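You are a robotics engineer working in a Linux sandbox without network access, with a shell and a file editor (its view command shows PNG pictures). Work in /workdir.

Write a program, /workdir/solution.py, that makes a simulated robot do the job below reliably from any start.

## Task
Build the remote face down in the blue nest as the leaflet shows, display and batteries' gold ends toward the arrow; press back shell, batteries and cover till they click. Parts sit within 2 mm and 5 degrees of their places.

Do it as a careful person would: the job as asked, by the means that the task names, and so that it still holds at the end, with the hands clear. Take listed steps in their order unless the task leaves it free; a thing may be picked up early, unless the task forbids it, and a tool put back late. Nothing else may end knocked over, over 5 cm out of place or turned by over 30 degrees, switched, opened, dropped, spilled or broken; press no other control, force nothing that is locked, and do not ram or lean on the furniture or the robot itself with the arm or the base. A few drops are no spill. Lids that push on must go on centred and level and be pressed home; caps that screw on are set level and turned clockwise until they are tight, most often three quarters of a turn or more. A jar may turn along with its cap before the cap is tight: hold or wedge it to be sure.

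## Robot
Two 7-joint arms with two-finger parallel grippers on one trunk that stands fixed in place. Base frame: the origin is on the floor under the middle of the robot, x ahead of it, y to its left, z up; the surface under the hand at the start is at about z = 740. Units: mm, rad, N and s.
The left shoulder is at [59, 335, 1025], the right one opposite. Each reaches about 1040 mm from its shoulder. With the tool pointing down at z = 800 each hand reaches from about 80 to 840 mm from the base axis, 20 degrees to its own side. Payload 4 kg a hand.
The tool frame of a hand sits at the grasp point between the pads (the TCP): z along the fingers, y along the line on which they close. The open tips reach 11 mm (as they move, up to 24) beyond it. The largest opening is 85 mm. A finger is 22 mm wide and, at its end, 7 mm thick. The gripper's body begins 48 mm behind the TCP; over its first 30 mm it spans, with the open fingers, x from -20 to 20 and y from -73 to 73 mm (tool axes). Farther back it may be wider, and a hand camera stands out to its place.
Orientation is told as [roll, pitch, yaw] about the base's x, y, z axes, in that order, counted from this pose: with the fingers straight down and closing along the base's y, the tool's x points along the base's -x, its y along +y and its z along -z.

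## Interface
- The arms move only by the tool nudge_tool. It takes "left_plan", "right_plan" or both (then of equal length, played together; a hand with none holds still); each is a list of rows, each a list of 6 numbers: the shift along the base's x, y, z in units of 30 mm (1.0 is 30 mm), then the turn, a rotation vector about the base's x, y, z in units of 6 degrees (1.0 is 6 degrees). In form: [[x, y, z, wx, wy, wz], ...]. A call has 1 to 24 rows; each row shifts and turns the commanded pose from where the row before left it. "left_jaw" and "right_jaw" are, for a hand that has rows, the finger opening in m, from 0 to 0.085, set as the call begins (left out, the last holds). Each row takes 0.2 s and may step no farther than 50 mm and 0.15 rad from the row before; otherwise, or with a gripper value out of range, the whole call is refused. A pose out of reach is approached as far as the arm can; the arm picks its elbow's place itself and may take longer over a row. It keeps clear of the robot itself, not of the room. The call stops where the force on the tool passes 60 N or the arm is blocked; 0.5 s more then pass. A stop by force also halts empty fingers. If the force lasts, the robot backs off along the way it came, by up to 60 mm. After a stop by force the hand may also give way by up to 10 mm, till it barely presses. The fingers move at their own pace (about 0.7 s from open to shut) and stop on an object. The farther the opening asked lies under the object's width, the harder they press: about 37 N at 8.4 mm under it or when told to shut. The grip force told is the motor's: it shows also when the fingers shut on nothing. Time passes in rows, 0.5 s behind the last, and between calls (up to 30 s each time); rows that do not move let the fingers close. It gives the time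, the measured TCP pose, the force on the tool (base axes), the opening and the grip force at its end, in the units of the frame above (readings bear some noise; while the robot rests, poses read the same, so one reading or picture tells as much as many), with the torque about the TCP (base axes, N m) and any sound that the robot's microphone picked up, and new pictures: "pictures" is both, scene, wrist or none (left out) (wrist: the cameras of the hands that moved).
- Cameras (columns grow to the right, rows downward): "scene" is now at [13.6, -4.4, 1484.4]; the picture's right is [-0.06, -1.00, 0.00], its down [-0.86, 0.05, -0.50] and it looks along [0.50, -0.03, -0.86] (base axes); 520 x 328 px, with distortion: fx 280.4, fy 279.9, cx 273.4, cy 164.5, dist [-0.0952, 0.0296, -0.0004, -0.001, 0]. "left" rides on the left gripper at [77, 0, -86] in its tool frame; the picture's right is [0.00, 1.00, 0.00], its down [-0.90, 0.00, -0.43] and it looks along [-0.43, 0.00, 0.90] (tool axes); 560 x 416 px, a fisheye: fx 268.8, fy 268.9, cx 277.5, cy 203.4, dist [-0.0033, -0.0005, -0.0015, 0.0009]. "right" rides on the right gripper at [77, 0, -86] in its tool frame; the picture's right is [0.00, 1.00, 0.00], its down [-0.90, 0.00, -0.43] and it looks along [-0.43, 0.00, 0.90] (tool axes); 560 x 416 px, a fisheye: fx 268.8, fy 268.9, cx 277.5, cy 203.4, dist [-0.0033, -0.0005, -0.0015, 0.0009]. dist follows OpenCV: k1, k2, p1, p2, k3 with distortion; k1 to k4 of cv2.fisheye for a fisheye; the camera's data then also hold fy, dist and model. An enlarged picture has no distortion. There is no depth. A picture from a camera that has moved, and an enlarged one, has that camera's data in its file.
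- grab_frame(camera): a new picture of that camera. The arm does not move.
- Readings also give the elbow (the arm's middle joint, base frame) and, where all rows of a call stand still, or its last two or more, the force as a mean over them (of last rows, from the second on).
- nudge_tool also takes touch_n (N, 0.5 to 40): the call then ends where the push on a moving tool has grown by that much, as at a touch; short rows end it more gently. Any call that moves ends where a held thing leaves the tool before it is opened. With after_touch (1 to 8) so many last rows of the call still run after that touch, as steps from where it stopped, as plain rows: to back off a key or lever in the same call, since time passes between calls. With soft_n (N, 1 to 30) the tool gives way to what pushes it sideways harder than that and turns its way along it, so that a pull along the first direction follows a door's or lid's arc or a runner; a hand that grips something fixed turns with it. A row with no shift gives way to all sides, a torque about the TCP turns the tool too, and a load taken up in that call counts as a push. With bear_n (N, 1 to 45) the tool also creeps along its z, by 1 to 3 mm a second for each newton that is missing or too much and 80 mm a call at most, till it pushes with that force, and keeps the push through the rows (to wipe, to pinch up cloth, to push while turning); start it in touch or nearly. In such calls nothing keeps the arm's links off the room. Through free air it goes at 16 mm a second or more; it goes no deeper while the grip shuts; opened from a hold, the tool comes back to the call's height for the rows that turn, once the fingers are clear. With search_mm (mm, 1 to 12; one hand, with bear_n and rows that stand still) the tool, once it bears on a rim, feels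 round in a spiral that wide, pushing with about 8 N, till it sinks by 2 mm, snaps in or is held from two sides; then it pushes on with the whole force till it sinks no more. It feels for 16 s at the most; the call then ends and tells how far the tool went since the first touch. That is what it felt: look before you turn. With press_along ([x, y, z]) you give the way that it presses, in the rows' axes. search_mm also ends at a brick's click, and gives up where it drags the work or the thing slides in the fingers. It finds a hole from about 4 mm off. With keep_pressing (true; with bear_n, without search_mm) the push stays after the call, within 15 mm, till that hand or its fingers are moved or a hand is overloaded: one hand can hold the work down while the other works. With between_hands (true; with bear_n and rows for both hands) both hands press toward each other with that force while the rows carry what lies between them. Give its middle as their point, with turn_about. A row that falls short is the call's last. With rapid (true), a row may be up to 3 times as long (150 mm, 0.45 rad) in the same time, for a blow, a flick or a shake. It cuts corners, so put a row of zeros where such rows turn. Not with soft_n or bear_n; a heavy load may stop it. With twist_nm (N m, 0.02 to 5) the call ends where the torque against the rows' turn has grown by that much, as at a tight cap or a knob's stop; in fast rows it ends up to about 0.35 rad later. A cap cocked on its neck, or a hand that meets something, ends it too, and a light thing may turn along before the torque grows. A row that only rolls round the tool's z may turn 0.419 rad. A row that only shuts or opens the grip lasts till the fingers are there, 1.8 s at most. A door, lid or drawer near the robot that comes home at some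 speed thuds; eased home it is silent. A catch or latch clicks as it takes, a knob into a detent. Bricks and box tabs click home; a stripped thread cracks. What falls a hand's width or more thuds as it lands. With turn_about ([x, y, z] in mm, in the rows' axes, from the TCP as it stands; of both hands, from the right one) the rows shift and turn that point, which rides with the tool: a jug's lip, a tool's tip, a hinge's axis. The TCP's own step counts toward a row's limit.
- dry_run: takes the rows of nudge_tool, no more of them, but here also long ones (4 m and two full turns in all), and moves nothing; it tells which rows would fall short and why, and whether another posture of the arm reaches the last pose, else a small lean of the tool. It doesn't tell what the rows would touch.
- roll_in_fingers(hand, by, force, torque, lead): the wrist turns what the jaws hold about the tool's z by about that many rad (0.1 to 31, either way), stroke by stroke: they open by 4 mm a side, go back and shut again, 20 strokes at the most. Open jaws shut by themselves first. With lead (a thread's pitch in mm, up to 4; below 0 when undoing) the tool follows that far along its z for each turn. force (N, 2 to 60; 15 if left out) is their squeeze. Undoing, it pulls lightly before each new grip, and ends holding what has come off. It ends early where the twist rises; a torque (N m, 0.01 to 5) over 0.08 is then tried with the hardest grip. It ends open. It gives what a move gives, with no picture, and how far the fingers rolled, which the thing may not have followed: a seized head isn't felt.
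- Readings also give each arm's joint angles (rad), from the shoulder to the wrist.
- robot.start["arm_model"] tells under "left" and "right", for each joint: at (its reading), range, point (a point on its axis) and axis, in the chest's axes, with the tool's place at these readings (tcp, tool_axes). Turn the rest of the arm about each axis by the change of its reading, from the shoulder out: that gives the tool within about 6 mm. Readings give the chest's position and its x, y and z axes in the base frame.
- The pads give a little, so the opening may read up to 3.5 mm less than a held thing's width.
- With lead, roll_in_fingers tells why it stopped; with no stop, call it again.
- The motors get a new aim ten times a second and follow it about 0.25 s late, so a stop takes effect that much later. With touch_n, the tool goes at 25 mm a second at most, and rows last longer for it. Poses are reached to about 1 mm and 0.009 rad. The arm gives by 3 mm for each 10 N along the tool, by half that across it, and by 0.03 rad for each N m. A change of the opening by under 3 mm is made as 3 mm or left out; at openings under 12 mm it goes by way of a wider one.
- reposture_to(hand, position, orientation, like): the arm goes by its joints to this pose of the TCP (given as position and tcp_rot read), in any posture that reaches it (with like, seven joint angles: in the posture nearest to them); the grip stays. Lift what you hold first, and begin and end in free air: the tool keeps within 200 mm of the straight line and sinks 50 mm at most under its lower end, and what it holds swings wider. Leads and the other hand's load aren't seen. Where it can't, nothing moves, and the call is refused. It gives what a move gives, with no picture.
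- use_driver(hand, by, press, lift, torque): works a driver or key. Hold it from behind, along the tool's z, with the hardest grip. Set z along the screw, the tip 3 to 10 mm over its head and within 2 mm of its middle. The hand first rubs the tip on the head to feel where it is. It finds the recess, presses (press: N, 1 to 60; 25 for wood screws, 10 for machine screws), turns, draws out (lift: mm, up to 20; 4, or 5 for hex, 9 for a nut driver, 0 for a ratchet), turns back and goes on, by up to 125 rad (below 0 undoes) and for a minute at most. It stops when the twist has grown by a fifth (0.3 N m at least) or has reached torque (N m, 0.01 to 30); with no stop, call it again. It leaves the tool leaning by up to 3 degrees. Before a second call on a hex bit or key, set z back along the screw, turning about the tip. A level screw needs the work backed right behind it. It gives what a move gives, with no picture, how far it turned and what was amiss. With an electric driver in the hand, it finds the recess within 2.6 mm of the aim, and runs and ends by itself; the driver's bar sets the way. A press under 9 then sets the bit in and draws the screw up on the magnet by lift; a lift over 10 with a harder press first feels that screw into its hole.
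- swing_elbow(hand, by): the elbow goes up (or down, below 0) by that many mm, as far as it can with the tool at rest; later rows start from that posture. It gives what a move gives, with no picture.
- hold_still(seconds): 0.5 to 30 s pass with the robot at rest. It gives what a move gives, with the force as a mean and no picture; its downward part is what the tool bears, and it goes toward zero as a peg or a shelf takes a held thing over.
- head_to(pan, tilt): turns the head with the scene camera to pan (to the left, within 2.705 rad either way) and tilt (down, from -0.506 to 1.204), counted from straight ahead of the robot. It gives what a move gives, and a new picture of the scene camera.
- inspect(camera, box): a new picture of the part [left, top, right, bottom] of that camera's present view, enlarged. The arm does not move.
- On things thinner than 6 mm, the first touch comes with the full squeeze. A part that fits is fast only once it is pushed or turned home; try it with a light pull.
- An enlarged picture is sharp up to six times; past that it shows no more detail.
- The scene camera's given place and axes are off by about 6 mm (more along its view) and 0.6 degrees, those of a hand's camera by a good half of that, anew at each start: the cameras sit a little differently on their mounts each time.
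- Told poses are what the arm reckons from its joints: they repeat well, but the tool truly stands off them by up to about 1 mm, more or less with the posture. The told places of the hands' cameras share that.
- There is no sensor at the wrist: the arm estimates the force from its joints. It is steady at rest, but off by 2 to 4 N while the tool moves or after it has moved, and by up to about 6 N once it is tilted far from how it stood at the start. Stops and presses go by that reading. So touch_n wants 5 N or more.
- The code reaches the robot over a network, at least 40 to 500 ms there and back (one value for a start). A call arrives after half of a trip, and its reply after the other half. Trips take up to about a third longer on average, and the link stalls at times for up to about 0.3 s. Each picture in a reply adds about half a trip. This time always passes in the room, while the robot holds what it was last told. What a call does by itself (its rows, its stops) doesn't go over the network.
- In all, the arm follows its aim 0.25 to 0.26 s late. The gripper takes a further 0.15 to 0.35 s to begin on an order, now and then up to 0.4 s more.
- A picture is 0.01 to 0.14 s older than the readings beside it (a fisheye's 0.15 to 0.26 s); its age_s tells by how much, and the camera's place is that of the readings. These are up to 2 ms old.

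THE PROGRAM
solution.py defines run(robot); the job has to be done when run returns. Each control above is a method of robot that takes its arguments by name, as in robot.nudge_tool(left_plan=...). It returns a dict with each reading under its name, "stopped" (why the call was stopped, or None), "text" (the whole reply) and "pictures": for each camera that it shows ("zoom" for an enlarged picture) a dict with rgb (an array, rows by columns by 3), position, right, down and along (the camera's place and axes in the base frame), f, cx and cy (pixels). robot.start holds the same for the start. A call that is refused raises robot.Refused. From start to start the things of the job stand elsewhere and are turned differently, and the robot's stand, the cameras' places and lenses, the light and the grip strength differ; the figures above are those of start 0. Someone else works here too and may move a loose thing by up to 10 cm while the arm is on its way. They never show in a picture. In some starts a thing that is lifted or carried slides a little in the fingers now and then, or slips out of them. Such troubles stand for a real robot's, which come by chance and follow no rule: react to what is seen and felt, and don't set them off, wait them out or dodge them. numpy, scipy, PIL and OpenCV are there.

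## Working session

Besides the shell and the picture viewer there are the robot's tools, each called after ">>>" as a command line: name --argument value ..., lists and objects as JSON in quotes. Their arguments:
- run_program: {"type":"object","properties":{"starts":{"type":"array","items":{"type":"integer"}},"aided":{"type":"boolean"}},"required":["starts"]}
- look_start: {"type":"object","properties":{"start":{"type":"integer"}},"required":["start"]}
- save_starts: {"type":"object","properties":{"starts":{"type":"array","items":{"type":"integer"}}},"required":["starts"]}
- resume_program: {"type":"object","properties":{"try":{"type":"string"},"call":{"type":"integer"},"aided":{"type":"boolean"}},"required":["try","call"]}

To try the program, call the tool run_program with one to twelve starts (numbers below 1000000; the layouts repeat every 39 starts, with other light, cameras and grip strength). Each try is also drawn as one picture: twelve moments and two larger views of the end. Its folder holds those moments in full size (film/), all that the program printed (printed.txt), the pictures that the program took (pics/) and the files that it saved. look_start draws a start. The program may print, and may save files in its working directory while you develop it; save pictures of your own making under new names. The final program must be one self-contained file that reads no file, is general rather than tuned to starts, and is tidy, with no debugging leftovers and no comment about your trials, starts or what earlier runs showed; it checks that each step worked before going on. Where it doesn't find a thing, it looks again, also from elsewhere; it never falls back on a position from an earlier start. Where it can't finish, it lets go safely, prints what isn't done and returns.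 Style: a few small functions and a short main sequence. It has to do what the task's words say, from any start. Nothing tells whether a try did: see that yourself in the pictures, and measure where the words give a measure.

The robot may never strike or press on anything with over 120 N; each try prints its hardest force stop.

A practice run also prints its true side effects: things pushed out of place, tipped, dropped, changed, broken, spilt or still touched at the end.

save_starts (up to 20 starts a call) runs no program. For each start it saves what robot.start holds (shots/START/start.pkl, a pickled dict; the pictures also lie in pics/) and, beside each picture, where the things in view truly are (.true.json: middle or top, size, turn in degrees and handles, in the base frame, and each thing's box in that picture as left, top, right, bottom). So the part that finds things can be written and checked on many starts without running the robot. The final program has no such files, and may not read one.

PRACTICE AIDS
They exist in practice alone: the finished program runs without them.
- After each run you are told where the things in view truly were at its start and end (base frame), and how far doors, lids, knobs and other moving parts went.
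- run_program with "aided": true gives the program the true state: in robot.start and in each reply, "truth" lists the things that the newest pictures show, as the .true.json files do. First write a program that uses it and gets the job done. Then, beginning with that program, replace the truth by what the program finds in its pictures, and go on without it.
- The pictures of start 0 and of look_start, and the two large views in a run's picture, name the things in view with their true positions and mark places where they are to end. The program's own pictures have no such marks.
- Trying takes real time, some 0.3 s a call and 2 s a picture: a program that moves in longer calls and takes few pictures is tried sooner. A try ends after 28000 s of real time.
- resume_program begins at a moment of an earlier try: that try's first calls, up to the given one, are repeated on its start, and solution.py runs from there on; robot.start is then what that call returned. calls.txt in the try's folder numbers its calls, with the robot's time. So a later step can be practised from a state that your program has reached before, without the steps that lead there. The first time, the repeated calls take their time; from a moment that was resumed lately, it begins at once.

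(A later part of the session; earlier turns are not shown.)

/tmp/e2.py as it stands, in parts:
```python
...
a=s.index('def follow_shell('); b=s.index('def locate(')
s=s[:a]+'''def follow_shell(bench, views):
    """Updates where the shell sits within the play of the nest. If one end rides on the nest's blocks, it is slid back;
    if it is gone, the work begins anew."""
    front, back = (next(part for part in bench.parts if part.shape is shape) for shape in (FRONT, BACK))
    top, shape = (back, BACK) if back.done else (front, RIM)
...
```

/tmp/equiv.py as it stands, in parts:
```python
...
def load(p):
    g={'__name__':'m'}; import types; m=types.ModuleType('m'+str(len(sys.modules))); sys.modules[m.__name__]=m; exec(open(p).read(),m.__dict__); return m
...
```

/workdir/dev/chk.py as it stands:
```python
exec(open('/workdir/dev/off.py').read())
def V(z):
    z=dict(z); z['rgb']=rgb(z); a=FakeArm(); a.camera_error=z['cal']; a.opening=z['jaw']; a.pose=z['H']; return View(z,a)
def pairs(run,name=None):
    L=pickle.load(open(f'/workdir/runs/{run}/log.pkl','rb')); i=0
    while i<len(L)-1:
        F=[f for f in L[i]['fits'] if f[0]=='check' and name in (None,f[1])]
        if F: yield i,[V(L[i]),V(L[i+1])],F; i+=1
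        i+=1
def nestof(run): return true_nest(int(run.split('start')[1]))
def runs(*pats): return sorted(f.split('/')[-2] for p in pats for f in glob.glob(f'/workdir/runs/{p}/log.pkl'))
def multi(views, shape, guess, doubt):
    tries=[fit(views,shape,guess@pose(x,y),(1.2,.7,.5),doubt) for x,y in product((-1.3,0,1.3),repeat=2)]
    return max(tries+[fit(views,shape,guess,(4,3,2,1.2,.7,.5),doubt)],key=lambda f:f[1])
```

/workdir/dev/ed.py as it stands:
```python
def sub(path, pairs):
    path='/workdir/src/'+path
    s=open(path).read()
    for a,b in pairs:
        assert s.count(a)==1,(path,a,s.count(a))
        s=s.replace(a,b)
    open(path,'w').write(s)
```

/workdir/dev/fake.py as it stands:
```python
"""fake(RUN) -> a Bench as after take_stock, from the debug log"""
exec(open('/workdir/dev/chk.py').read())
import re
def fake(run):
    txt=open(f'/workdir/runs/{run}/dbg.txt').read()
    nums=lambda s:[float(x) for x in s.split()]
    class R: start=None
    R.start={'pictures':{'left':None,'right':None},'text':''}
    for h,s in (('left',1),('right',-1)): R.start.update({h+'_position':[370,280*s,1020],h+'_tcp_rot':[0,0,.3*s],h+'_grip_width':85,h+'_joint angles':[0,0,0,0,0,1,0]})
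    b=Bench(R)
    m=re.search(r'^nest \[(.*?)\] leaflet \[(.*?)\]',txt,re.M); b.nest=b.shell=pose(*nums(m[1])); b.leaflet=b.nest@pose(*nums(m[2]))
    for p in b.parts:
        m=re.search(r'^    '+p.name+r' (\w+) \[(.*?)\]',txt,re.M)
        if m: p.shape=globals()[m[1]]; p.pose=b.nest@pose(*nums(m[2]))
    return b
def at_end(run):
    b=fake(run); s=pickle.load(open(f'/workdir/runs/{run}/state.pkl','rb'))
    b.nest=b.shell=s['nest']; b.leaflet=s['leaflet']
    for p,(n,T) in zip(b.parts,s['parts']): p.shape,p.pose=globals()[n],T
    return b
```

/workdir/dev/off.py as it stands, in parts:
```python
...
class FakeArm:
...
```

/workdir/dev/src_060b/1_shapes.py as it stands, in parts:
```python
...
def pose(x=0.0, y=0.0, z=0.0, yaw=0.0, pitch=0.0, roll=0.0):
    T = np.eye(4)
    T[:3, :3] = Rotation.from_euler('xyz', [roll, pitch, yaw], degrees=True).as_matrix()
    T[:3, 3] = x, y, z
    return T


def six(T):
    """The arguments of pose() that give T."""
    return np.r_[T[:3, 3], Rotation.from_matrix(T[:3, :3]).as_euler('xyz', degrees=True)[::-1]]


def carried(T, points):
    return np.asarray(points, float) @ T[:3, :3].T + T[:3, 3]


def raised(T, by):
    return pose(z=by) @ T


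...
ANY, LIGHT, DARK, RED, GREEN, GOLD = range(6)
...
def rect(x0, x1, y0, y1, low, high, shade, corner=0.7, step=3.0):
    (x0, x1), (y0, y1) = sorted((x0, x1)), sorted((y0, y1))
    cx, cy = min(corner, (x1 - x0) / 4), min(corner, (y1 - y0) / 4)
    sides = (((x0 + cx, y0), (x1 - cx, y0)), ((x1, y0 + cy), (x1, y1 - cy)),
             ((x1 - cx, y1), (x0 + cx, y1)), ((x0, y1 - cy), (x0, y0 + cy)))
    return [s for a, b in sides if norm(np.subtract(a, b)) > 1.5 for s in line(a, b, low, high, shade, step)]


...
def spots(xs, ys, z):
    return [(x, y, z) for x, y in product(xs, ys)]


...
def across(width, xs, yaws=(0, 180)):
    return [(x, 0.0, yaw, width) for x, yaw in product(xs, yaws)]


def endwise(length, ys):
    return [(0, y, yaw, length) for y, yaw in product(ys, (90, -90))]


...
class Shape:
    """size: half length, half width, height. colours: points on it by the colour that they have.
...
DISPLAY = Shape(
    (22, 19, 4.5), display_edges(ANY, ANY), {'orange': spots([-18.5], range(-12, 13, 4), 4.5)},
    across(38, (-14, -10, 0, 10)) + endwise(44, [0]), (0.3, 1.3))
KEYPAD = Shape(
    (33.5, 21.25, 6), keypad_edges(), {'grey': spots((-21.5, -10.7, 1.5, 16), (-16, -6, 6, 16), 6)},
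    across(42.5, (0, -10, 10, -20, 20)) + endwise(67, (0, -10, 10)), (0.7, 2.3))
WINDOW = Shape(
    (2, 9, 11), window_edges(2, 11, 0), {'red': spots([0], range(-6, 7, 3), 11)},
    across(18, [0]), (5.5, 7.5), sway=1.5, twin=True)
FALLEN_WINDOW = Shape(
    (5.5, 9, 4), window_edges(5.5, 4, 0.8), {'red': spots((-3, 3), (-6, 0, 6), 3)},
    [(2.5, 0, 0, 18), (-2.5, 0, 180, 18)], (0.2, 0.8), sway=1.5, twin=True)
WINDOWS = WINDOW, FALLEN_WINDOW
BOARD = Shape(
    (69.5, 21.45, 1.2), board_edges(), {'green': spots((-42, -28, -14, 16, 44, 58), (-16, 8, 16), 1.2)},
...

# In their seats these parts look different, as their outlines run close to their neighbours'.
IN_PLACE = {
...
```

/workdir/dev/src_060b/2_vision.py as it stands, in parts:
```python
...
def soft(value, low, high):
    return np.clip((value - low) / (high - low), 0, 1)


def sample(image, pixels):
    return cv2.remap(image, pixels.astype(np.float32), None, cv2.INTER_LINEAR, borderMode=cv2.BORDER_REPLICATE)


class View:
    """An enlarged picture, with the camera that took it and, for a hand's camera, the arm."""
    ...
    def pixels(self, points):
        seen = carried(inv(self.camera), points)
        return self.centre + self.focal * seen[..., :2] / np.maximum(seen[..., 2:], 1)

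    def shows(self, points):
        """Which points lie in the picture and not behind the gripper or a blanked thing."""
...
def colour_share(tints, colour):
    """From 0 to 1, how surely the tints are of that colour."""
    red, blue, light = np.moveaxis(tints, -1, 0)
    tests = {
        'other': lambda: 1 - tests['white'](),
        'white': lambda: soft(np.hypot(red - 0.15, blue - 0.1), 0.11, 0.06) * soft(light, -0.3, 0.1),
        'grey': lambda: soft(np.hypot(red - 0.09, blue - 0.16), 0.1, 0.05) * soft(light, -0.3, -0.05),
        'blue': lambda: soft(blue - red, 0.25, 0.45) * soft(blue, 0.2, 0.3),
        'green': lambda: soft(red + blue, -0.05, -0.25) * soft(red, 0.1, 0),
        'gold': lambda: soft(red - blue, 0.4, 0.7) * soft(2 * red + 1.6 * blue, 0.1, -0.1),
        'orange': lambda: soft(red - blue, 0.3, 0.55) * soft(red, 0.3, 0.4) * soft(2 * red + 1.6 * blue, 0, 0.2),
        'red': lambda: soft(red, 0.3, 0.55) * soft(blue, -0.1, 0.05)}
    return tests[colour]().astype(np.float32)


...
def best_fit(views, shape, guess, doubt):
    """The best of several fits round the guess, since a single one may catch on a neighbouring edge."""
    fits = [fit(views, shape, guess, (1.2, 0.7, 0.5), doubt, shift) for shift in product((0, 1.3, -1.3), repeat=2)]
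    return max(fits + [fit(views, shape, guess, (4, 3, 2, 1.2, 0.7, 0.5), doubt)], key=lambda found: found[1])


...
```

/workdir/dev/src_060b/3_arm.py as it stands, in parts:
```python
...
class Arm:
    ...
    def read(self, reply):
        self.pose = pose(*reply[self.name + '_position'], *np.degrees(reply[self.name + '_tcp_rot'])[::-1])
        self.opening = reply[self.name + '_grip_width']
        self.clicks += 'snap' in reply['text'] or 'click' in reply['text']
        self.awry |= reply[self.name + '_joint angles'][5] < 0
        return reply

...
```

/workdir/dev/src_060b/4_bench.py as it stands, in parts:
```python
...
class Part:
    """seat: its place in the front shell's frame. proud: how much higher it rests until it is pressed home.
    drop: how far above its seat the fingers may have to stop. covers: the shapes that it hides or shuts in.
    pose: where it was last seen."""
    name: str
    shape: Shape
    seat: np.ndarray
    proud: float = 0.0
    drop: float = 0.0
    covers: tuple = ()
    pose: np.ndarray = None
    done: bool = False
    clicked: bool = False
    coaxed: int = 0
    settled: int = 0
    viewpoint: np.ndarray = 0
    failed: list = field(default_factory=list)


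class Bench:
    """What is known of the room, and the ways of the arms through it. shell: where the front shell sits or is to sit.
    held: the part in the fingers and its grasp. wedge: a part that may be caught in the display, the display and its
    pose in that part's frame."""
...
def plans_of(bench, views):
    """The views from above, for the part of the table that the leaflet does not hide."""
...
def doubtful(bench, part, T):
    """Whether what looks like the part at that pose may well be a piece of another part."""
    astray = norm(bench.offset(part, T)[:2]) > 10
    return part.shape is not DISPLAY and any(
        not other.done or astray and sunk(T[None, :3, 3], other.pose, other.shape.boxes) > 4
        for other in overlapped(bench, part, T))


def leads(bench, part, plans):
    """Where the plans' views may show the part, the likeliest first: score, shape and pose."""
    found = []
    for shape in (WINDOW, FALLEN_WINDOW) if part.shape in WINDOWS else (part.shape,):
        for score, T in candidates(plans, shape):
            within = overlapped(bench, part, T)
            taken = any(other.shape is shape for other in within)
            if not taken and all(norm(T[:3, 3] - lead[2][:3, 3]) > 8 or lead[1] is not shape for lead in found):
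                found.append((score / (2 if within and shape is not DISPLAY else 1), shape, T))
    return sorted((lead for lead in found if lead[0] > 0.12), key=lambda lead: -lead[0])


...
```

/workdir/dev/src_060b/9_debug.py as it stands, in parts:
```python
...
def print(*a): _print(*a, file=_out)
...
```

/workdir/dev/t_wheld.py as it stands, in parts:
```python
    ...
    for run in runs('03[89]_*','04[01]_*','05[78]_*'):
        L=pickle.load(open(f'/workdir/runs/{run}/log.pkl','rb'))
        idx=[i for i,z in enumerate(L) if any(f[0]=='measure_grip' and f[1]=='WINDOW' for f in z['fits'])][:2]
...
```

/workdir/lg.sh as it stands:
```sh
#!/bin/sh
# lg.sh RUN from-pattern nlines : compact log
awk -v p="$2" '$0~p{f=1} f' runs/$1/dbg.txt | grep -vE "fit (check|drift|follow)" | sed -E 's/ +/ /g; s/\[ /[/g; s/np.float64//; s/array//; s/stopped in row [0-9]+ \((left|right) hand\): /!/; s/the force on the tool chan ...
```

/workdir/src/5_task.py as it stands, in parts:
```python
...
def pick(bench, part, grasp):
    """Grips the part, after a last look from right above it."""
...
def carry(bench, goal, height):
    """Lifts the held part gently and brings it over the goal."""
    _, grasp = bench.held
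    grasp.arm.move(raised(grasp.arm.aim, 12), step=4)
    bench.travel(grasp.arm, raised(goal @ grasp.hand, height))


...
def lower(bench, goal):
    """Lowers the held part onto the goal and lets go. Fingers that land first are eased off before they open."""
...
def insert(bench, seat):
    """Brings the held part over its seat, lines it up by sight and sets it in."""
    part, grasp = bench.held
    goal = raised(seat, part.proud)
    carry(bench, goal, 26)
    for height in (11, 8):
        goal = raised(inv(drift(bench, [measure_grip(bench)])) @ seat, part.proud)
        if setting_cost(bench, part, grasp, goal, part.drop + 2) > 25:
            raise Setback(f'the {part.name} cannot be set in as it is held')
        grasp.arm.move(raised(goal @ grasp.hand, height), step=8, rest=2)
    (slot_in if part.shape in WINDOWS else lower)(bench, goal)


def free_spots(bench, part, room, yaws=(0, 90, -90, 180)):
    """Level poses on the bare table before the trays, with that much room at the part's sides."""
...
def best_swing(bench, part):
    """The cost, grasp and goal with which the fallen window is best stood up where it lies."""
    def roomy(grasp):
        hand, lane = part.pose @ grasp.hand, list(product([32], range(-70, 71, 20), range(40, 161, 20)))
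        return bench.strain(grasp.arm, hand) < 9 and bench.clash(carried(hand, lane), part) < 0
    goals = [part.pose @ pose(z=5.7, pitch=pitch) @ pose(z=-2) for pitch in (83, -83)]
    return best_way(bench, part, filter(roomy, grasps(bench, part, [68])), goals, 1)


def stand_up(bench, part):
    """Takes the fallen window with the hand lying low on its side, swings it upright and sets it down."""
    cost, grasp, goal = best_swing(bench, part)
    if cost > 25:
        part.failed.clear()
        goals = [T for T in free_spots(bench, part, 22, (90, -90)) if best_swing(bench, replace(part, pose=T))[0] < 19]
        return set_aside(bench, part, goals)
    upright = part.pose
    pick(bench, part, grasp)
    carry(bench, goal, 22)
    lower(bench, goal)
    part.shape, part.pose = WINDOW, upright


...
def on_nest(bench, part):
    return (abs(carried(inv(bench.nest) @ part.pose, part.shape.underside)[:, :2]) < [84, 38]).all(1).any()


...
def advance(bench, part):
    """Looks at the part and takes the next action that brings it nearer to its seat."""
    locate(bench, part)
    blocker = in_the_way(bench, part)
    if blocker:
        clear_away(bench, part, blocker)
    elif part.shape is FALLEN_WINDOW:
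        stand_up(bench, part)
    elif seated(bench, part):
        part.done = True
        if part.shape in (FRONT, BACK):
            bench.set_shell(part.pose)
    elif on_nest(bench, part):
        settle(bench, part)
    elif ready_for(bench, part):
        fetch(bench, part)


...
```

```bash
cd /workdir && cat > dev/t_flip.py <<'E'
exec(open('/workdir/dev/fake.py').read())
b=at_end('061_start156')
L=pickle.load(open('runs/061_start156/log.pkl','rb'))
def V(L,i):
    z=dict(L[i]); z['rgb']=rgb(z); a=FakeArm(); a.camera_error=z['cal']; a.opening=z['jaw']; a.pose=z['H']; return View(z,a)
vs=[V(L,i) for i in (52,53)]
best=[]
for gx,gy,top,fr in product((17,17.5,18),(13.5,14,14.5),(4.5,),(3,3.5)):
    S=Shape((22,19,4.5),rect(-22,22,-19,19,0,fr,DARK,2)+rect(-gx,gx,-gy,gy,fr,top,LIGHT,1,2))
    T,q=max((best_fit(vs,S,pose(399,-268,740,y),(5,5,3,8,2,2)) for y in (66,)),key=lambda f:f[1])
    best.append((q,gx,gy,top,fr,six(T)))
for r in sorted(best,key=lambda r:-r[0])[:6]: print(r)
T=pose(*sorted(best,key=lambda r:-r[0])[0][5])
for i in (52,53,54,55,60,64,65,67):
    v=V(L,i)
    ring=carried(T,spots((-20,20),(-10,0,10),3.2)+spots((-12,0,12),(-16.5,16.5),3.2)); gl=carried(T,spots((-12,0,12),(-8,0,8),4.5))
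    if v.shows(ring).all(): print(i,'ring',np.median(sample(v.tints,v.pixels(ring)[None])[0],0),'glass',np.median(sample(v.tints,v.pixels(gl)[None])[0],0))
    tr=carried(b.nest,spots((-80,-70,80),(-180,-260,-320),-8))
    if v.shows(tr).all(): print('    tray',np.median(sample(v.tints,v.pixels(tr)[None])[0],0))
E
python dev/t_flip.py; ./lg.sh 057_start85 "push_out" 400 150 | grep -n "=>\|Setback\|push_out\|caught" | tail -30 | head -24
```

```text
(np.float64(0.9903226941179243), 18, 14.5, 4.5, 3.5, array([ 399.94, -268.02,  740.17,   66.35,    0.79,    0.28]))
(np.float64(0.9740392288546418), 18, 14.5, 4.5, 3, array([ 399.96, -267.93,  740.72,   66.29,   -0.67,   -0.53]))
(np.float64(0.8341653065220076), 17.5, 14.5, 4.5, 3, array([ 400.02, -268.06,  741.14,   66.35,   -0.11,   -0.73]))
(np.float64(0.8099107261344859), 17.5, 14.5, 4.5, 3.5, array([ 400.02, -268.13,  740.63,   66.5 ,    2.12,    0.21]))
(np.float64(0.7875144750506541), 18, 14, 4.5, 3.5, array([ 399.74, -267.89,  740.3 ,   66.41,    0.64,   -0.52]))
(np.float64(0.780339925111128), 18, 14, 4.5, 3, array([ 399.74, -267.9 ,  740.3 ,   66.62,    0.65,   -1.23]))
52 ring [ 0.09  0.16 -0.98] glass [ 0.04  0.06 -0.05]
53 ring [ 0.11  0.16 -0.84] glass [0.05 0.05 0.01]
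54 ring [ 0.07  0.09 -0.33] glass [0.06 0.06 0.15]
55 ring [ 0.05  0.09 -0.56] glass [0.04 0.06 0.08]
    tray [ 0.1   0.16 -0.39]
64 ring [ 0.05  0.09 -0.64] glass [0.04 0.06 0.07]
    tray [ 0.12  0.15 -0.29]
1: push_out front shell 
16: => front shell FRONT [-120.1 -102.4 -12.1 -89.7 0.1 0.7] 
17: caught [-31.5 17.2 -0.3 93.2 -0.1 -0.1] host [-120.1 -102.4 -12.1 -89.7 0.1 0.7]
18: push_out front shell 
41: => front shell FRONT [-119.8 -103.5 -11.9 -89.8 -0.2 1.5] 
42: caught [-31.2 25.7 -0.4 90.5 1.3 0.2] host [-119.8 -103.5 -11.9 -89.8 -0.2 1.5]
43: push_out front shell 
64: => front shell FRONT [-120.5 -98.2 -12.5 -90. -0.1 -0.1] 
68:Setback: the display was not found
71: => front shell FRONT [-120.6 -98.4 -12.7 -89.9 -0.2 0.2] 
75:Setback: the display was not found
78: => front shell FRONT [-120.5 -98.2 -12.4 -90. -0.2 -0. ] 
82:Setback: the display was not found
85: => front shell FRONT [-120.6 -98.5 -12.3 -89.9 -0.1 0.4] 
89:Setback: the display was not found
92: => front shell FRONT [-120.5 -98.4 -12.3 -90. -0.1 0.1] 
96:Setback: the display was not found
99: => front shell FRONT [-120.5 -98.7 -12.5 -89.9 -0.2 0.2] 
103:Setback: the display was not found
106: => front shell FRONT [-120.8 -98.3 -12.4 -89.9 0. 0.2] 
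110:Setback: the display was not found
113: => front shell FRONT [-120.5 -98.5 -12.2 -89.9 -0.1 0.2] 
117:Setback: the display was not found
120: => front shell FRONT [-120.7 -98.3 -12.4 -90. -0.1 0. ] 
```

```bash
cd /workdir && for r in 060_start156 058_start117 057_start78; do echo "== $r"; ./lg.sh $r "untangle" 2000 110 | grep -E "=> (front|display)|caught|push_out|brace|Setback|untangle" | sed -E 's/ host \[.*//; s/=> front shell FRONT/H/; s/=> display DISPLAY/D/; s/ front shell//' | tr '\n' ' ' | sed -E 's/ H /\nH /g' | cut -c1-200 | head -34; done
```

```text
== 060_start156
untangle  
H [-235.8 -95.1 -11.7 -0.1 -0.3 0.6]   caught [-35.7 -16.6 0.1 148.2 1.4 -0.4]  brace  
H [-111. -73.6 -11.2 1.1 0.2 -1.2]   caught [-35.8 -16.2 -0. 148.1 -1.9 -2.3]  push_out  
H [-120.8 -75.9 -11.1 5. 0.1 -1.8]   caught [-37.2 -25.7 -0.2 148.6 0.7 -3.6]  brace  
H [-108.9 -73.2 -11.5 0.3 -0.1 -1.7]   caught [-36.7 -25.8 -0.2 148.6 1.9 -2.1]  push_out  
H [-113.5 -74.8 -11.2 3.6 -0.3 -3.4]   caught [-37.3 -26.8 -0.9 148.6 -2.7 -2.5]  brace  
H [-109.6 -74.3 -11.4 0.8 -0.2 -1.4]   caught [-37.1 -26.6 -0.2 148.9 1. -1.7]  push_out  
H [-118.9 -74.6 -11.3 4.2 -0.2 -2.9]   caught [-36.9 -28.3 -0.9 150.2 -2.4 -3. ]  push_out  
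H [-128.7 -76.3 -11.4 5.4 0.1 -1.4]   caught [-37.2 -31.1 0.1 151.5 1.2 -4.6]  brace  
H [-108.8 -74.7 -9.3 0.4 -1.8 -1.3]   caught [-37. -30.9 -0.7 151.9 1.7 -2.3]  brace  
H [-109.6 -74.2 -11. 1.2 -0.2 -2.8]   caught [-37.1 -31.1 -1. 152.1 -4.5 -3.4]  push_out  
H [-114.8 -102. -8.4 8.2 -1.9 -0.6]   caught [-37.5 -32.9 -0.8 154.1 0.4 -3.8]  brace  Setback: the right arm did not get through: !the held thing left the tool; the commanded pose is now the measu 
H [-106. -85.3 -9.1 7.6 -1.8 -2.1]   caught [-36.8 -32.5 -1.4 154.2 0.4 -3.9]  brace  
H [-109.4 -73.3 -11.3 1.2 0.1 -1.6]   caught [-36.9 -33.1 -0.3 154.3 -2.2 -2.3]  push_out  
H [-110.6 -74.5 -10.9 4. -0.3 -3.3]   caught [-36.7 -33.5 -1.8 155.1 0.5 -5. ]  brace  
H [-105.8 -73.8 -11.4 0.2 -0.3 -2.3]   caught [-37. -33.6 -1.8 155.3 -0.8 -4.7]  push_out  
H [-111.5 -103.2 -7.5 7.4 -1.7 -2.5]   caught [-37.5 -36.2 -2.6 154.9 -1.3 -3.5]  brace  
H [-110.9 -73.5 -10.9 1. 0. -2.3]   caught [-37.8 -36. -1.1 155. -1.2 -3.5]  push_out  
H [-138.1 -79.9 -10.2 8.1 0.2 -2.7]  
H [-172.4 -101. -10.7 20.3 -0.1 -2. ]   D [-208.9 -166.1 4.6 -179.7 1.6 -10.7]  untangle  Setback: the has moved 
H [-242.1 -191.6 -10.5 26.1 -0. -0.4]   caught [-60.1 -45.8 15.6 154.9 4.5 -13.5]  brace  Setback: the has moved 
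H [-315.4 -282.2 -6.1 27.4 -2.1 -7.7]   caught [-58.1 -44.2 5.7 147.7 -6.7 -7.2]  brace  Setback: the has moved 
H [-383.6 -374.8 -9.2 14.3 -1. -3.5]  Setback: the display was not found Setback: the was not found Setback: the was not found Setback: the was not found Setback: the was not found Setback: the was no
== 058_start117
untangle  
H [-236.5 -93.7 -12.1 0.1 0.2 -0.1]   caught [-35.8 -16.4 0.6 148.3 0.6 -1.4]  brace  
H [-111.5 -73.4 -11.4 1.2 0.2 -1.2]   caught [-35.6 -16.5 -0.1 148.2 -1.3 -2.5]  push_out  
H [-121.4 -75. -11.6 3.9 -0.2 -1.8]   caught [-36.9 -21.9 0.3 149.2 0.8 -3.1]  brace  
H [-109.6 -74.1 -11.7 0.4 -0.2 -3. ]   caught [-37. -22.2 -0.5 149. -1.1 -2.8]  push_out  
H [-114.8 -75.9 -11.8 4.6 -0.1 -0.8]   caught [-36.7 -23. 0.8 149.8 1.5 -3.6]  push_out  
H [-119.3 -76.1 -11.4 5.1 -0.2 -2. ]   caught [-36.4 -23.5 0. 150. -4.3 -2.2]  push_out  
H [-128. -78.6 -10.2 4.8 -1.5 -0.5]   caught [-36.9 -23.7 1.1 150.3 1.8 -4.1]  brace  
H [-110.4 -73.3 -11.5 0.9 -0.2 -2.3]   caught [-36.8 -24.1 -0.6 150.1 -2.6 -2.3]  push_out  
H [-115.8 -74.6 -11.2 3.3 -0.1 -1.8]   caught [-37.1 -24.8 -0.4 150.7 1.7 -5.6]  push_out  
H [-130.7 -77.3 -10.5 5.8 0.2 -2.2]   caught [-55.1 -45.8 2. 164.5 -2. -6.1]  brace  Setback: the has moved 
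H [-173.3 -94.2 -7.3 16. -1.8 -0.8]   caught [-50.1 -47.2 -1.2 158.7 -0.8 -1.7]  brace  Setback: the has moved 
H [-238. -157.5 -11.8 16.7 -0.4 0. ]   caught [-55.2 -46.8 11.6 155.6 3.8 7.6]  brace  Setback: the has moved 
H [-288.6 -204.7 -7.4 16.8 -0.1 -6.1]   caught [-54.7 -45.7 4.1 154.5 0.6 2.7]  brace  Setback: the has moved 
H [-357.6 -262.3 -7.4 14.1 -1.4 -4.8]   D [-394.2 -315.2 -8.9 164.6 4.4 2.3]  
H [-373.1 -281. -7. 9.3 -1.3 -8. ]   D [-410.9 -334.8 -11.6 158.6 1. -2.7]  untangle  Setback: the has moved 
H [-378.1 -292.2 -10.6 6.2 0.1 -2.4]   D [-411.2 -334.9 -11.5 158.7 1.1 -2.9]   caught [-37.5 -38.7 -2.5 152.4 0.1 -5. ]  brace  
H [-110.1 -75.3 -9.6 0.7 -0.9 -2.1]   caught [-39. -38.5 -1.6 149. 3. -5. ]  push_out  
H [-128.9 -130. -9.7 23.9 -1. -2.6]   caught [-58.5 -42.8 10.7 148.6 -4.5 -2.1]  brace  Setback: the has moved 
H [-167.5 -170.3 -9. 30.3 -1. -2.7]   caught [-62.6 -51.5 -0.5 144.7 0.9 -5.4]  brace  
H [-213.4 -242.5 -11.1 35.9 -0.2 -1.9]   caught [-46.5 -45.9 -0.8 140.3 2.3 -2.4]  brace  Setback: the right arm did not get through: !the held thing left the tool; the commanded pose is now the measu
H [-147.7 -132.1 -10. 22. -1.5 -1. ]   D [-224. -308.2 -11.2 176.1 0.3 0.3]  
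H [-147.9 -132.4 -10. 22. -1.7 -0.4]  
H [-0.4 0.2 -0.3 -0.3 -0.2 0.1] off [-0.4 0.2 -0.3 -0.3 -0.2 0.1]  D [-223.9 -308.2 -11.4 176. 0. 0.3]   D [45.2 -0.2 -0.2 -0.1 -1.2 0.4] off [0.1 0.2 -0.9 -0.1 -1.2 0.4] Setback: the right arm did no
== 057_start78
untangle  Setback: the left arm did not get through: !the held thing left the tool; the commanded pose is now the measur 
H [3. 183.9 0.2 -149.7 0.4 0.5]   caught [-36.1 -16.1 0. 148. 1. -1.2]  brace  
H [-111.3 -73.2 -11.8 0.8 0.6 -0.6]   caught [-36.2 -16.6 -0.6 148.4 -0.6 -1.7]  push_out  
H [-124.2 -74.1 -6.6 4.9 -2.7 4.4]   caught [-35.9 -20.8 0. 148.9 0.5 -1.9]  brace  
H [-111.4 -73.2 -11.2 0.6 -0.1 -2.3]   caught [-35.9 -21.2 -1. 149.1 1.2 -5. ]  push_out  
H [-115.7 -75. -11.9 2.5 -0.5 -1.2]   caught [-36.4 -20.7 0.6 149.3 -0.4 -1.6]  push_out  
H [-124.3 -77.5 -8.8 5.5 -1.6 -2. ]   caught [-36.2 -23. -1.6 150. 1. -3.5]  brace  
H [-110.8 -74. -11.2 0.4 -0.3 -1.6]   caught [-36.1 -22.6 -0.1 150.1 1.5 -4.1]  push_out  
H [-115.6 -76.2 -11.5 4.3 0. -2.1]   caught [-36.1 -23.5 -0.7 150.4 -0.9 -0.9]  push_out  
H [-115.4 -76.5 -11.5 4.4 -0.3 -1.4]   caught [-36. -24. 0.4 151.1 0.7 -1.9]  push_out  
H [-118.8 -74.2 -11.1 2.2 -0.1 -2.3]   caught [-36.3 -24.7 -1.6 151.3 -1.2 -1.3]  push_out  
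H [-130.9 -78. -11.2 5.5 -0.4 -1.8]   caught [-34.9 -35.3 -0.7 158.6 0.7 -3.5]  brace  
H [-132.8 -37.7 -10.3 89.5 0.4 -5.2]   caught [-35.9 -35.4 -1.7 158.5 -0.1 -3.7]  brace  Setback: the grip on the missed 
H [-136.3 -38.3 -10.4 88. 0.2 -4.7]   caught [-35.8 -35.1 -1. 158.7 -0.5 -4.2]  brace  
H [-131.8 -36.3 -11.1 90.2 -0.1 -2.3]   caught [-35.4 -35.4 -1.7 158.3 1. -3.7]  push_out  
```

```bash
cd /workdir && python -c "import mujoco" 2>&1 | tail -1; for r in 060_start133 060_start149 057_start94 057_start110; do echo "== $r"; ./lg.sh $r "untangle" 2000 120 | grep -E "=> (front|display)|caught|push_out|brace|Setback|untangle" | sed -E 's/ host \[.*//; s/=> front shell FRONT/H/; s/=> display DISPLAY/D/; s/ front shell//' | tr '\n' ' ' | sed -E 's/ H /\nH /g' | cut -c1-200 | head -12; done; ./lg.sh 057_start78 "untangle" 2000 130 | tail -32 | head -28
```

```text
== 060_start133
untangle  
H [-201. -113.8 -12.5 0.1 0.2 0.9]   caught [-21.1 23.1 0.2 49.7 -0.1 -0.5]  brace  
H [-131.8 49. -12. -90.1 0.4 0.3]   caught [-21. 23.2 -0.2 49.9 0.3 -0.2]  push_out  
H [-122.5 50.9 -12.4 -90. 0.4 1.2]   caught [-20.5 25.1 -0.1 52. 0.9 -0.8]  push_out  
H [-125.2 55. -12.3 -89. -0.2 1.5]   caught [-20.8 32.2 0. 57.1 0.9 -0.7]  push_out  
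H [-121. 51.5 -9.8 -92.7 2. 0.4]   caught [-20.3 35.3 -1.3 58. 1.9 -0.9]  push_out  
H [-116.4 65.4 -10.4 -109.4 2. 0.5]   caught [-20.4 37.5 -0.1 63.4 1.7 -0.3]  brace  
H [-132.9 51.6 -11.9 -87. -0.3 0.6]   caught [-23.3 37.3 -0. 63.7 1. -0.2]  push_out  
H [-127.8 50.2 -12.5 -86. 0.3 0.4]   caught [-21.2 50.8 1.6 59.2 5.2 -0.1]  brace  
H [-132.3 48.4 -12.9 -90.4 0. -1.1]  
H [-134.6 49.7 -12.3 -90.4 0.3 0.3]  
H [-134.2 52.3 -12.5 -90.4 -0.1 0.1]  Setback: the has moved 
== 060_start149
untangle  
H [-234.7 -110.2 -11.2 0. -0.1 1. ]   caught [27.5 7.9 -0.3 -0.4 2. -1. ]  brace  
H [-234.9 -110. -11.5 -0. -0.3 1.2]   caught [27.8 7.9 -0.5 -0.4 0.9 -0.8]  brace  
H [-133.3 100.7 -11.1 -90.2 -0.4 0.8]   caught [28.1 8. -0.4 -0.4 1.1 0.9]  push_out  
H [-124.9 98.4 -11.2 -87.5 0.1 2.4]   caught [27.2 25. -1.6 -2.4 2.6 -3.4]  push_out  
H [-123.3 99.3 -9.5 -91.2 0.1 6. ]  
H [-123.5 99.3 -9.3 -91.1 -0.1 6.1]   D [-86.5 71.9 -12.7 -91.4 1.4 6.4]  untangle  
H [-235.6 -109.1 -12.2 0.7 0.1 0.4]   D [-92.2 71.3 -12.2 -90.7 -1. -0.3]  
H [-235.5 -109.3 -12. 0.7 0. 0.6]  
H [0. 0. -0.2 0.2 -0.1 0.4] off [0. 0. -0.2 0.2 -0.1 0.4]  D [-91.9 71.5 -11.5 -90.8 0. -0. ]   D [45.8 -0.1 0.1 0.5 -0.8 0.1] off [-0. -0.2 -0.6 0.2 -0.8 0.1] 
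== 057_start94
untangle  
H [-199.1 -109.6 -11.7 -0.3 0.1 -0.3]   caught [-20.8 23.6 0.2 49.6 -0.8 0.1]  brace  
H [-133.9 53.1 -11.8 -89.2 0. 0.4]   caught [-20.7 23.7 0.1 49.9 -0. -0.2]  push_out  
H [-121.5 52.2 -11.6 -89.1 -0.1 0.8]   caught [-20.9 31.6 -0.6 56.2 -0.5 0.3]  push_out  
H [-122.1 50.8 -11.7 -89. -0. 0.8]   caught [-21.3 37. -0.8 60.2 1.4 -0.6]  push_out  
H [-122.6 50.5 -12.1 -89.3 -0.1 1.2]   caught [-21.9 38. -0.1 60. 1.5 -0.9]  push_out  
H [-121.5 50.1 -11.2 -88.6 -0. 2.3]   caught [-21.7 45.5 -1.6 60.5 4.6 -1.5]  push_out  
H [-120. 50.5 -12.5 -89.8 -0.1 0.2]  
H [-119.9 50.6 -12.4 -89.8 0.1 -0.4]  
H [-119.9 50.2 -12.6 -89.8 -0.2 0.2]  
H [-0.4 -0.3 -0. -0. 0. 0.3] off [-0.4 -0.3 -0. -0. 0. 0.3]  D [-48.6 78.4 -12. 3.5 -0.2 -0. ]   D [-164.5 -40.9 -11.1 0.3 0.2 -0.7]   D [45.2 -0.1 0.1 0.6 -0.9 0. ] off [-0.1 -0. -0.6 0.6 -0.9 0. ] S
== 057_start110
untangle  
H [-235. -109.2 -11.1 -0.1 -0.1 1.4]   caught [27.6 7.9 -1.1 -0.4 2.3 -1. ]  brace  
H [-234.7 -109.2 -11.6 -0.1 -0.3 1.8]   caught [27.7 7.8 0. -0.4 1.6 -2.2]  brace  Setback: the left arm did not get through: !the held thing left the tool; the commanded pose is now the measured one 
H [-222.1 -58.3 -7.4 48.9 -2.9 3.3]   caught [28.1 7.8 -0.7 -0.4 0.3 -1.6]  brace  
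H [-132.7 100.4 -11.1 -90.1 -0.2 0.8]   caught [27.7 7.8 -0.9 -0.8 2.5 0.1]  push_out  
H [-105.4 104.8 -7.7 -102.3 0.2 12.5]   caught [28.2 23.7 -9.5 -2.3 -0.5 -12.8]  brace  
H [-130. 101.9 -9.4 -90.2 0. 5. ]   caught [30. 43.2 -5.6 -14.5 -1.6 -4.8]  brace  
H [-132.8 102.4 -10.1 -89.6 -0.2 4.5]   caught [31.1 47.1 -5.5 -14.6 -1.7 -5. ]  brace  
H [-131.1 103.3 -9.8 -89.6 0. 4.4]   caught [31.3 47. -5.3 -12.2 -1.2 -4.7]  brace  Setback: the grip on the missed 
H [-129.2 102.6 -11.8 -91. -0.3 -0.3]  
H [-129. 102.5 -12.1 -91.1 0. -0.6]  Setback: the left arm did not get through: !the held thing left the tool; the commanded pose is now the measured one 
H [-129.3 103.3 -12. -91. -0.3 0. ]  
 fit pick FRONT [75] q0.98 [-132.9 -37.4 -10.3 89.5 0.3 -5.2] d [0.2 0. -0.1 -0. -0.1 -0. ]
 mv l t1674 [-132.2 -25.8 12.4 -90.9 -0.1 0.1] miss [0.6 -0.4 4.8] F [-0.3, -0.5, 2.3] w 57.3 0.1 !touch
 mv l t1677 [-132.2 -25.7 13.9 -90.9 -0.3 -0.4] miss F [0.8, -1.2, 5.1] w 46.4 0.6 
 mv l t1678 [-132.5 -25.3 12.4 -90.9 -0.2 0.2] miss F [0.2, -0.5, 4.0] w 57.0 1.1 
Setback: the grip on the front shell missed
work_loose front shell 
 locate front shell 
 => front shell FRONT [-136.3 -38.3 -10.4 88. 0.2 -4.7] 
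 caught [-35.8 -35.1 -1. 158.7 -0.5 -4.2] host [-136.3 -38.3 -10.4 88. 0.2 -4.7]
 brace front shell 
 set_aside front shell 
 pick front shell ('left', ([36. , -1.5, 19.4, 0. , 0. , 4.7]), 50.6, (4.2))
 fit pick FRONT [80] q0.95 [-136.2 -38.1 -10.4 88. 0.1 -4.7] d [0.3 -0.1 -0. 0. -0. 0. ]
 mv l t1703 [-134.4 -2.1 12.5 88. 0.2 -0.1] miss [0.6 -0.1 5.6] F [0.3, -0.4, 0.6] w 56.3 0.1 !touch
 mv l t1705 [-134.4 -2.4 14.2 88. 0.2 -0.2] miss F [1.1, -0.7, 2.4] w 48.6 18.2 
 mv l t1711 [-128.7 -1.9 16.9 89.7 0.2 4.6] miss [0.7 -0.6 6.4] F [2.6, -0.3, 1.9] w 48.6 18.2 !touch
 mv l t1714 [-129.9 -0.7 17.8 90.2 -0.4 4.6] miss F [2.6, 0.0, 0.7] w 56.0 0.1 
work_loose front shell 
 locate front shell 
 => front shell FRONT [-131.8 -36.3 -11.1 90.2 -0.1 -2.3] 
 caught [-35.4 -35.4 -1.7 158.3 1. -3.7] host [-131.8 -36.3 -11.1 90.2 -0.1 -2.3]
 push_out front shell 
 mv r t1738 [-122.2 -81.2 18.3 0.1 19.8 0.3] miss [0.4 -0.3 5.2] F [-1.3, 2.1, 1.9] w 14.1 0.1 !touch
 mv r t1739 [-122.2 -81.2 18. 0.1 19.7 0.3] miss [0. 0. 5.7] F [-4.1, 0.2, 10.6] w 14.1 0.6 
 mv r t1745 [-107.3 -80.3 17. 0.8 21.6 -0.4] miss [-13.1 0.7 4.7] F [-26.1, -4.4, 15.4] w 14.4 19.0 
 mv r t1749 [-105.9 -80.1 17.5 1.1 24. -0.8] miss [-26.7 0.9 2.5] F [-36.0, -1.4, 11.4] w 14.1 17.6 
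 mv r t1771 [-78.2 -80.4 19. 0.1 19.1 0.6] miss [2.7 0.6 5. ] F [0.1, -0.1, 0.6] w 14.1 0.0 !the held thing left the tool; the com
 mv r t1773 [-78.4 -80.5 18.6 -0. 19.4 0.6] miss [2.5 0.5 4.6] F [1.9, 0.8, 6.6] w 14.1 0.5 
```

```bash
cd /workdir && python -c "import mujoco; print(mujoco.__version__)"; echo rc=$?
```

```text
3.10.0
rc=0
```

```bash
cd /workdir && cat > /tmp/e2.py <<'E'
exec(open('dev/ed.py').read())
sub('1_shapes.py',[
('''    across(38, (-14, -10, 0, 10)) + endwise(44, [0]), (0.3, 1.3))
''','''    across(38, (-14, -10, 0, 10)) + endwise(44, [0]), (0.3, 1.3))
UPTURNED_DISPLAY = Shape(
    DISPLAY.size, rect(-22, 22, -19, 19, 0, 3.5, ANY, 2) + rect(-18, 18, -14.5, 14.5, 3.5, 4.5, LIGHT, 1, 2),
    {'pale': spots((-12, 0, 12), (-8, 0, 8), 4.5), 'dark': spots((-20, 20), (-10, 0, 10), 3.5)},
    across(38, [0]) + endwise(44, [0]), (0.2, 1), least=0.55, twin=True)
'''),
('''WINDOWS = WINDOW, FALLEN_WINDOW
''',''),
('''# In their seats these parts look different''','''# How a part may lie after a fall, and by how much it is then swung to be put right.
FALLEN = {WINDOW: FALLEN_WINDOW, DISPLAY: UPTURNED_DISPLAY}
SWING = {FALLEN_WINDOW: 83, UPTURNED_DISPLAY: 105}

# In their seats these parts look different'''),
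])
sub('2_vision.py',[
('''        'blue': lambda''','''        'pale': lambda: soft(np.hypot(red - 0.055, blue - 0.06), 0.07, 0.035) * soft(light, -0.4, -0.15),
        'dark': lambda: soft(light, -0.1, -0.3),
        'blue': lambda'''),
])
sub('4_bench.py',[
('''    pose: where it was last seen."""
    name: str
    shape: Shape
''','''    shape and pose: how and where it was last seen."""
    name: str
    upright: Shape
'''),
('''    failed: list = field(default_factory=list)

''','''    failed: list = field(default_factory=list)

    def __post_init__(self):
        self.shape = self.upright

'''),
('''    for shape in (WINDOW, FALLEN_WINDOW) if part.shape in WINDOWS else (part.shape,):
''','''    for shape in filter(None, (part.upright, FALLEN.get(part.upright))):
'''),
('''    return part.shape is not DISPLAY and any(''','''    return part.upright is not DISPLAY and any('''),
('''if within and shape is not DISPLAY else 1)''','''if within and part.upright is not DISPLAY else 1)'''),
])
sub('5_task.py',[
('''(slot_in if part.shape in WINDOWS else lower)''','''(slot_in if part.shape is WINDOW else lower)'''),
('''    """The cost, grasp and goal with which the fallen window is best stood up where it lies."""''',
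 '''    """The cost, grasp and goal with which a fallen part is best swung up onto its edge where it lies."""'''),
('''    goals = [part.pose @ pose(z=5.7, pitch=pitch) @ pose(z=-2) for pitch in (83, -83)]
''','''    swung = [pose(pitch=way * SWING[part.shape]) @ pose(z=-part.shape.size[2] / 2) for way in (1, -1)]
    goals = [part.pose @ raised(T, np.abs(T[2, :3]) @ (np.array(part.shape.size) / [1, 1, 2])) for T in swung]
'''),
('''    """Takes the fallen window with the hand lying low on its side, swings it upright and sets it down."""
    cost, grasp, goal = best_swing(bench, part)
    if cost > 25:
''','''    """Takes a fallen part with the hand lying low on its side, swings it up and sets it on its edge.
    The window stays standing; the display tips on over."""
    cost, grasp, goal = best_swing(bench, part)
    if cost > 25 or on_nest(bench, part):
'''),
('''    upright = part.pose
    pick(bench, part, grasp)
    carry(bench, goal, 22)
    lower(bench, goal)
    part.shape, part.pose = WINDOW, upright
''','''    spot = part.pose
    pick(bench, part, grasp)
    carry(bench, goal, 22)
    lower(bench, goal)
    part.shape, part.pose = part.upright, spot
'''),
('''    elif part.shape is FALLEN_WINDOW:
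''','''    elif part.shape is not part.upright:
'''),
])
E
python /tmp/e2.py; grep -n "WINDOWS\|replace(part" src/*.py dev/*.py | head
```

```text
src/5_task.py:254:        goals = [T for T in free_spots(bench, part, 22, (90, -90)) if best_swing(bench, replace(part, pose=T))[0] < 19]
```

```bash
cd /workdir && cat > /tmp/e3.py <<'E'
exec(open('dev/ed.py').read())
sub('4_bench.py',[
('''    pose: np.ndarray = None
    done''','''    shape: Shape = None
    pose: np.ndarray = None
    done'''),
('''        self.shape = self.upright
''','''        self.shape = self.shape or self.upright
'''),
])
sub('5_task.py',[
('''    swung = [pose(pitch=way * SWING[part.shape]) @ pose(z=-part.shape.size[2] / 2) for way in (1, -1)]
    goals = [part.pose @ raised(T, np.abs(T[2, :3]) @ (np.array(part.shape.size) / [1, 1, 2])) for T in swung]
''','''    (length, _, height), swing = part.shape.size, SWING[part.shape]
    middle = abs(pose(pitch=swing)[2]) @ [length, 0, height / 2, 0]
    goals = [part.pose @ pose(z=middle, pitch=pitch) @ pose(z=-height / 2) for pitch in (swing, -swing)]
'''),
])
E
python /tmp/e3.py; cat > dev/t_flip2.py <<'E'
exec(open('/workdir/dev/fake.py').read())
def V(L,i):
    z=dict(L[i]); z['rgb']=rgb(z); a=FakeArm(); a.camera_error=z['cal']; a.opening=z['jaw']; a.pose=z['H']; return View(z,a)
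for run,sets in (('061_start156',[(52,53),(54,55),range(60,68),(49,50)]),):
    b=at_end(run); L=pickle.load(open(f'runs/{run}/log.pkl','rb')); d=b.parts[1]; d.pose=None
    for s in sets:
        print(run,s,[(round(sc,2),sh is DISPLAY,six(inv(b.nest)@T).round(1)) for sc,sh,T in leads(b,d,plans_of(b,[V(L,i) for i in s]))])
d.shape=UPTURNED_DISPLAY; d.pose=pose(399.9,-268,740.2,66.3)
t=time.time(); c,g,goal=best_swing(b,d); print(c, g and (g.arm.name,six(d.pose@g.hand),six(goal@g.hand)))
for T in free_spots(b,d,22,(90,-90)):
    c,g,goal=best_swing(b,replace(d,pose=T))
    if c<25: print(six(T)[:4],round(c,1),g.arm.name,end=' | ')
print(time.time()-t)
E
python dev/t_flip2.py; grep -n "fit check DISPLAY" runs/057_start85/dbg.txt | sed -n '12,22p' | cut -c1-140
```

```text
061_start156 (52, 53) [(np.float64(0.99), False, array([-275.9, -327.5,  -11.7,   66.1,    0.6,    0.5])), (np.float64(0.43), False, array([-270.7, -325.8,    0.3,  157.7,   24.3,    2.5]))]
061_start156 (54, 55) [(np.float64(0.75), False, array([-276.6, -328. ,  -10.5,   66.4,   -2.7,   -1.2])), (np.float64(0.32), False, array([-279.1, -325.8,    1.2,  161.4,  -31.2,   -2.5]))]
061_start156 range(60, 68) [(np.float64(1.0), False, array([-275.6, -328.6,   -6.9,   66.3,    0.8,   -2.3])), (np.float64(0.52), False, array([-271.5, -331.1,   10.2,  159.4,   31.7,    4.6])), (np.float64(0.19), False, array([181.1, 505.8,  14.5, 109.4, -12.5,   2.2])), (np.float64(0.13), False, array([189.9, 435.4,   1.6,  87. ,   6. ,  28.8]))]
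061_start156 (49, 50) [(np.float64(0.93), True, array([-359.5, -332.9,  -11.6,  160.8,   -0. ,    0.5])), (np.float64(0.32), True, array([-325.7, -344.8,  -14.7,  -19.6,   10.1,   -0.8]))]
inf ('right', array([ 413.36, -273.91,  757.75,  -23.7 ,   68.  ,   -0.  ]), array([ 419.3 , -260.38,  758.07,  -91.  ,  -13.88,  -95.73]))
[370.03 140.   740.    90.  ] 20.4 left | [370.03 140.   740.   -90.  ] 20.4 left | [405.03 315.   740.    90.  ] 16.3 left | [405.03 315.   740.   -90.  ] 16.3 left | [440.03 175.   740.    90.  ] 20.3 left | [440.03 175.   740.   -90.  ] 20.3 left | [440.03 280.   740.    90.  ] 16.4 left | [440.03 280.   740.   -90.  ] 16.4 left | [440.03 315.   740.    90.  ] 16.3 left | [440.03 315.   740.   -90.  ] 16.3 left | [ 475.03 -280.    740.     90.  ] 16.4 right | [ 475.03 -280.    740.    -90.  ] 16.4 right | [ 475.03 -245.    740.     90.  ] 16.4 right | [ 475.03 -245.    740.    -90.  ] 16.4 right | [475.03 175.   740.    90.  ] 19.4 left | [475.03 175.   740.   -90.  ] 19.4 left | [475.03 245.   740.    90.  ] 16.4 left | [475.03 245.   740.   -90.  ] 16.4 left | [475.03 280.   740.    90.  ] 16.4 left | [475.03 280.   740.   -90.  ] 16.4 left | [475.03 315.   740.    90.  ] 16.3 left | [475.03 315.   740.   -90.  ] 16.3 left | [ 510.03 -280.    740.     90.  ] 16.4 right | [ 510.03 -280.    740.    -90.  ] 16.4 right | [510.03 210.   740.    90.  ] 16.5 left | [510.03 210.   740.   -90.  ] 16.5 left | 0.9022974967956543
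148:      fit check DISPLAY [51, 52] q0.15 [-93.5 -70.5 -11.8  -0.1  -6.4   1.3] d [ 0.7  1.7 -0.  -0.7 -6.2  1.3]
149:      fit check DISPLAY [55, 56] q0.20 [  49.9 -307.3   -7.4 -145.3    1.7    3.5] d [-1.   0.  -2.7 -1.8  0.3  4. ]
150:      fit check DISPLAY [55, 56] q0.27 [  84.  -293.1    8.    23.   -30.    11.8] d [ 0.4 -0.5  1.9 -2.4 -6.8  3.5]
151:      fit check DISPLAY [55, 56] q0.23 [  51.7 -309.1   -4.4 -143.7    7.3   12.5] d [ 0.1  0.3  0.5  0.6 -1.1  0.9]
152:      fit check DISPLAY [57, 58] q0.22 [  78.  -286.7   -9.    31.9    7.    10.5] d [ 0.4 -0.4 -3.3 -7.3 -1.2  1.8]
153:      fit check DISPLAY [57, 58] q0.23 [  78.7 -288.2  -11.4   29.3    5.4    3.9] d [-0.6  0.3 -2.2  1.2  2.6 -2.2]
154:      fit check DISPLAY [57, 58] q0.28 [  86.2 -295.3    3.    30.7  -15.7    0.8] d [ 0.1 -1.   1.2 -2.6 -3.4  3.4]
155:      fit check DISPLAY [57, 58] q0.23 [  47.1 -308.    -7.9 -146.7  -16.     3.5] d [ 0.7  0.4 -2.8  0.1 -2.1 -0.4]
156:      fit check DISPLAY [57, 58] q0.27 [  63.2 -310.7   -9.7  -94.9   13.3   -4.7] d [-0.   0.9  1.6 -1.3  6.6 -1.6]
158:      fit check DISPLAY [67, 68] q0.21 [  52.9 -313.    -0.8 -141.6  -25.   -10.4] d [  1.5  -0.3   3.5  -2.5 -11.3  -9.8]
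159:      fit check DISPLAY [67, 68] q0.26 [  85.9 -296.7    6.2   25.6  -29.3    7.6] d [-0.2 -0.4  0.8 -2.  -5.6  3.2]
```

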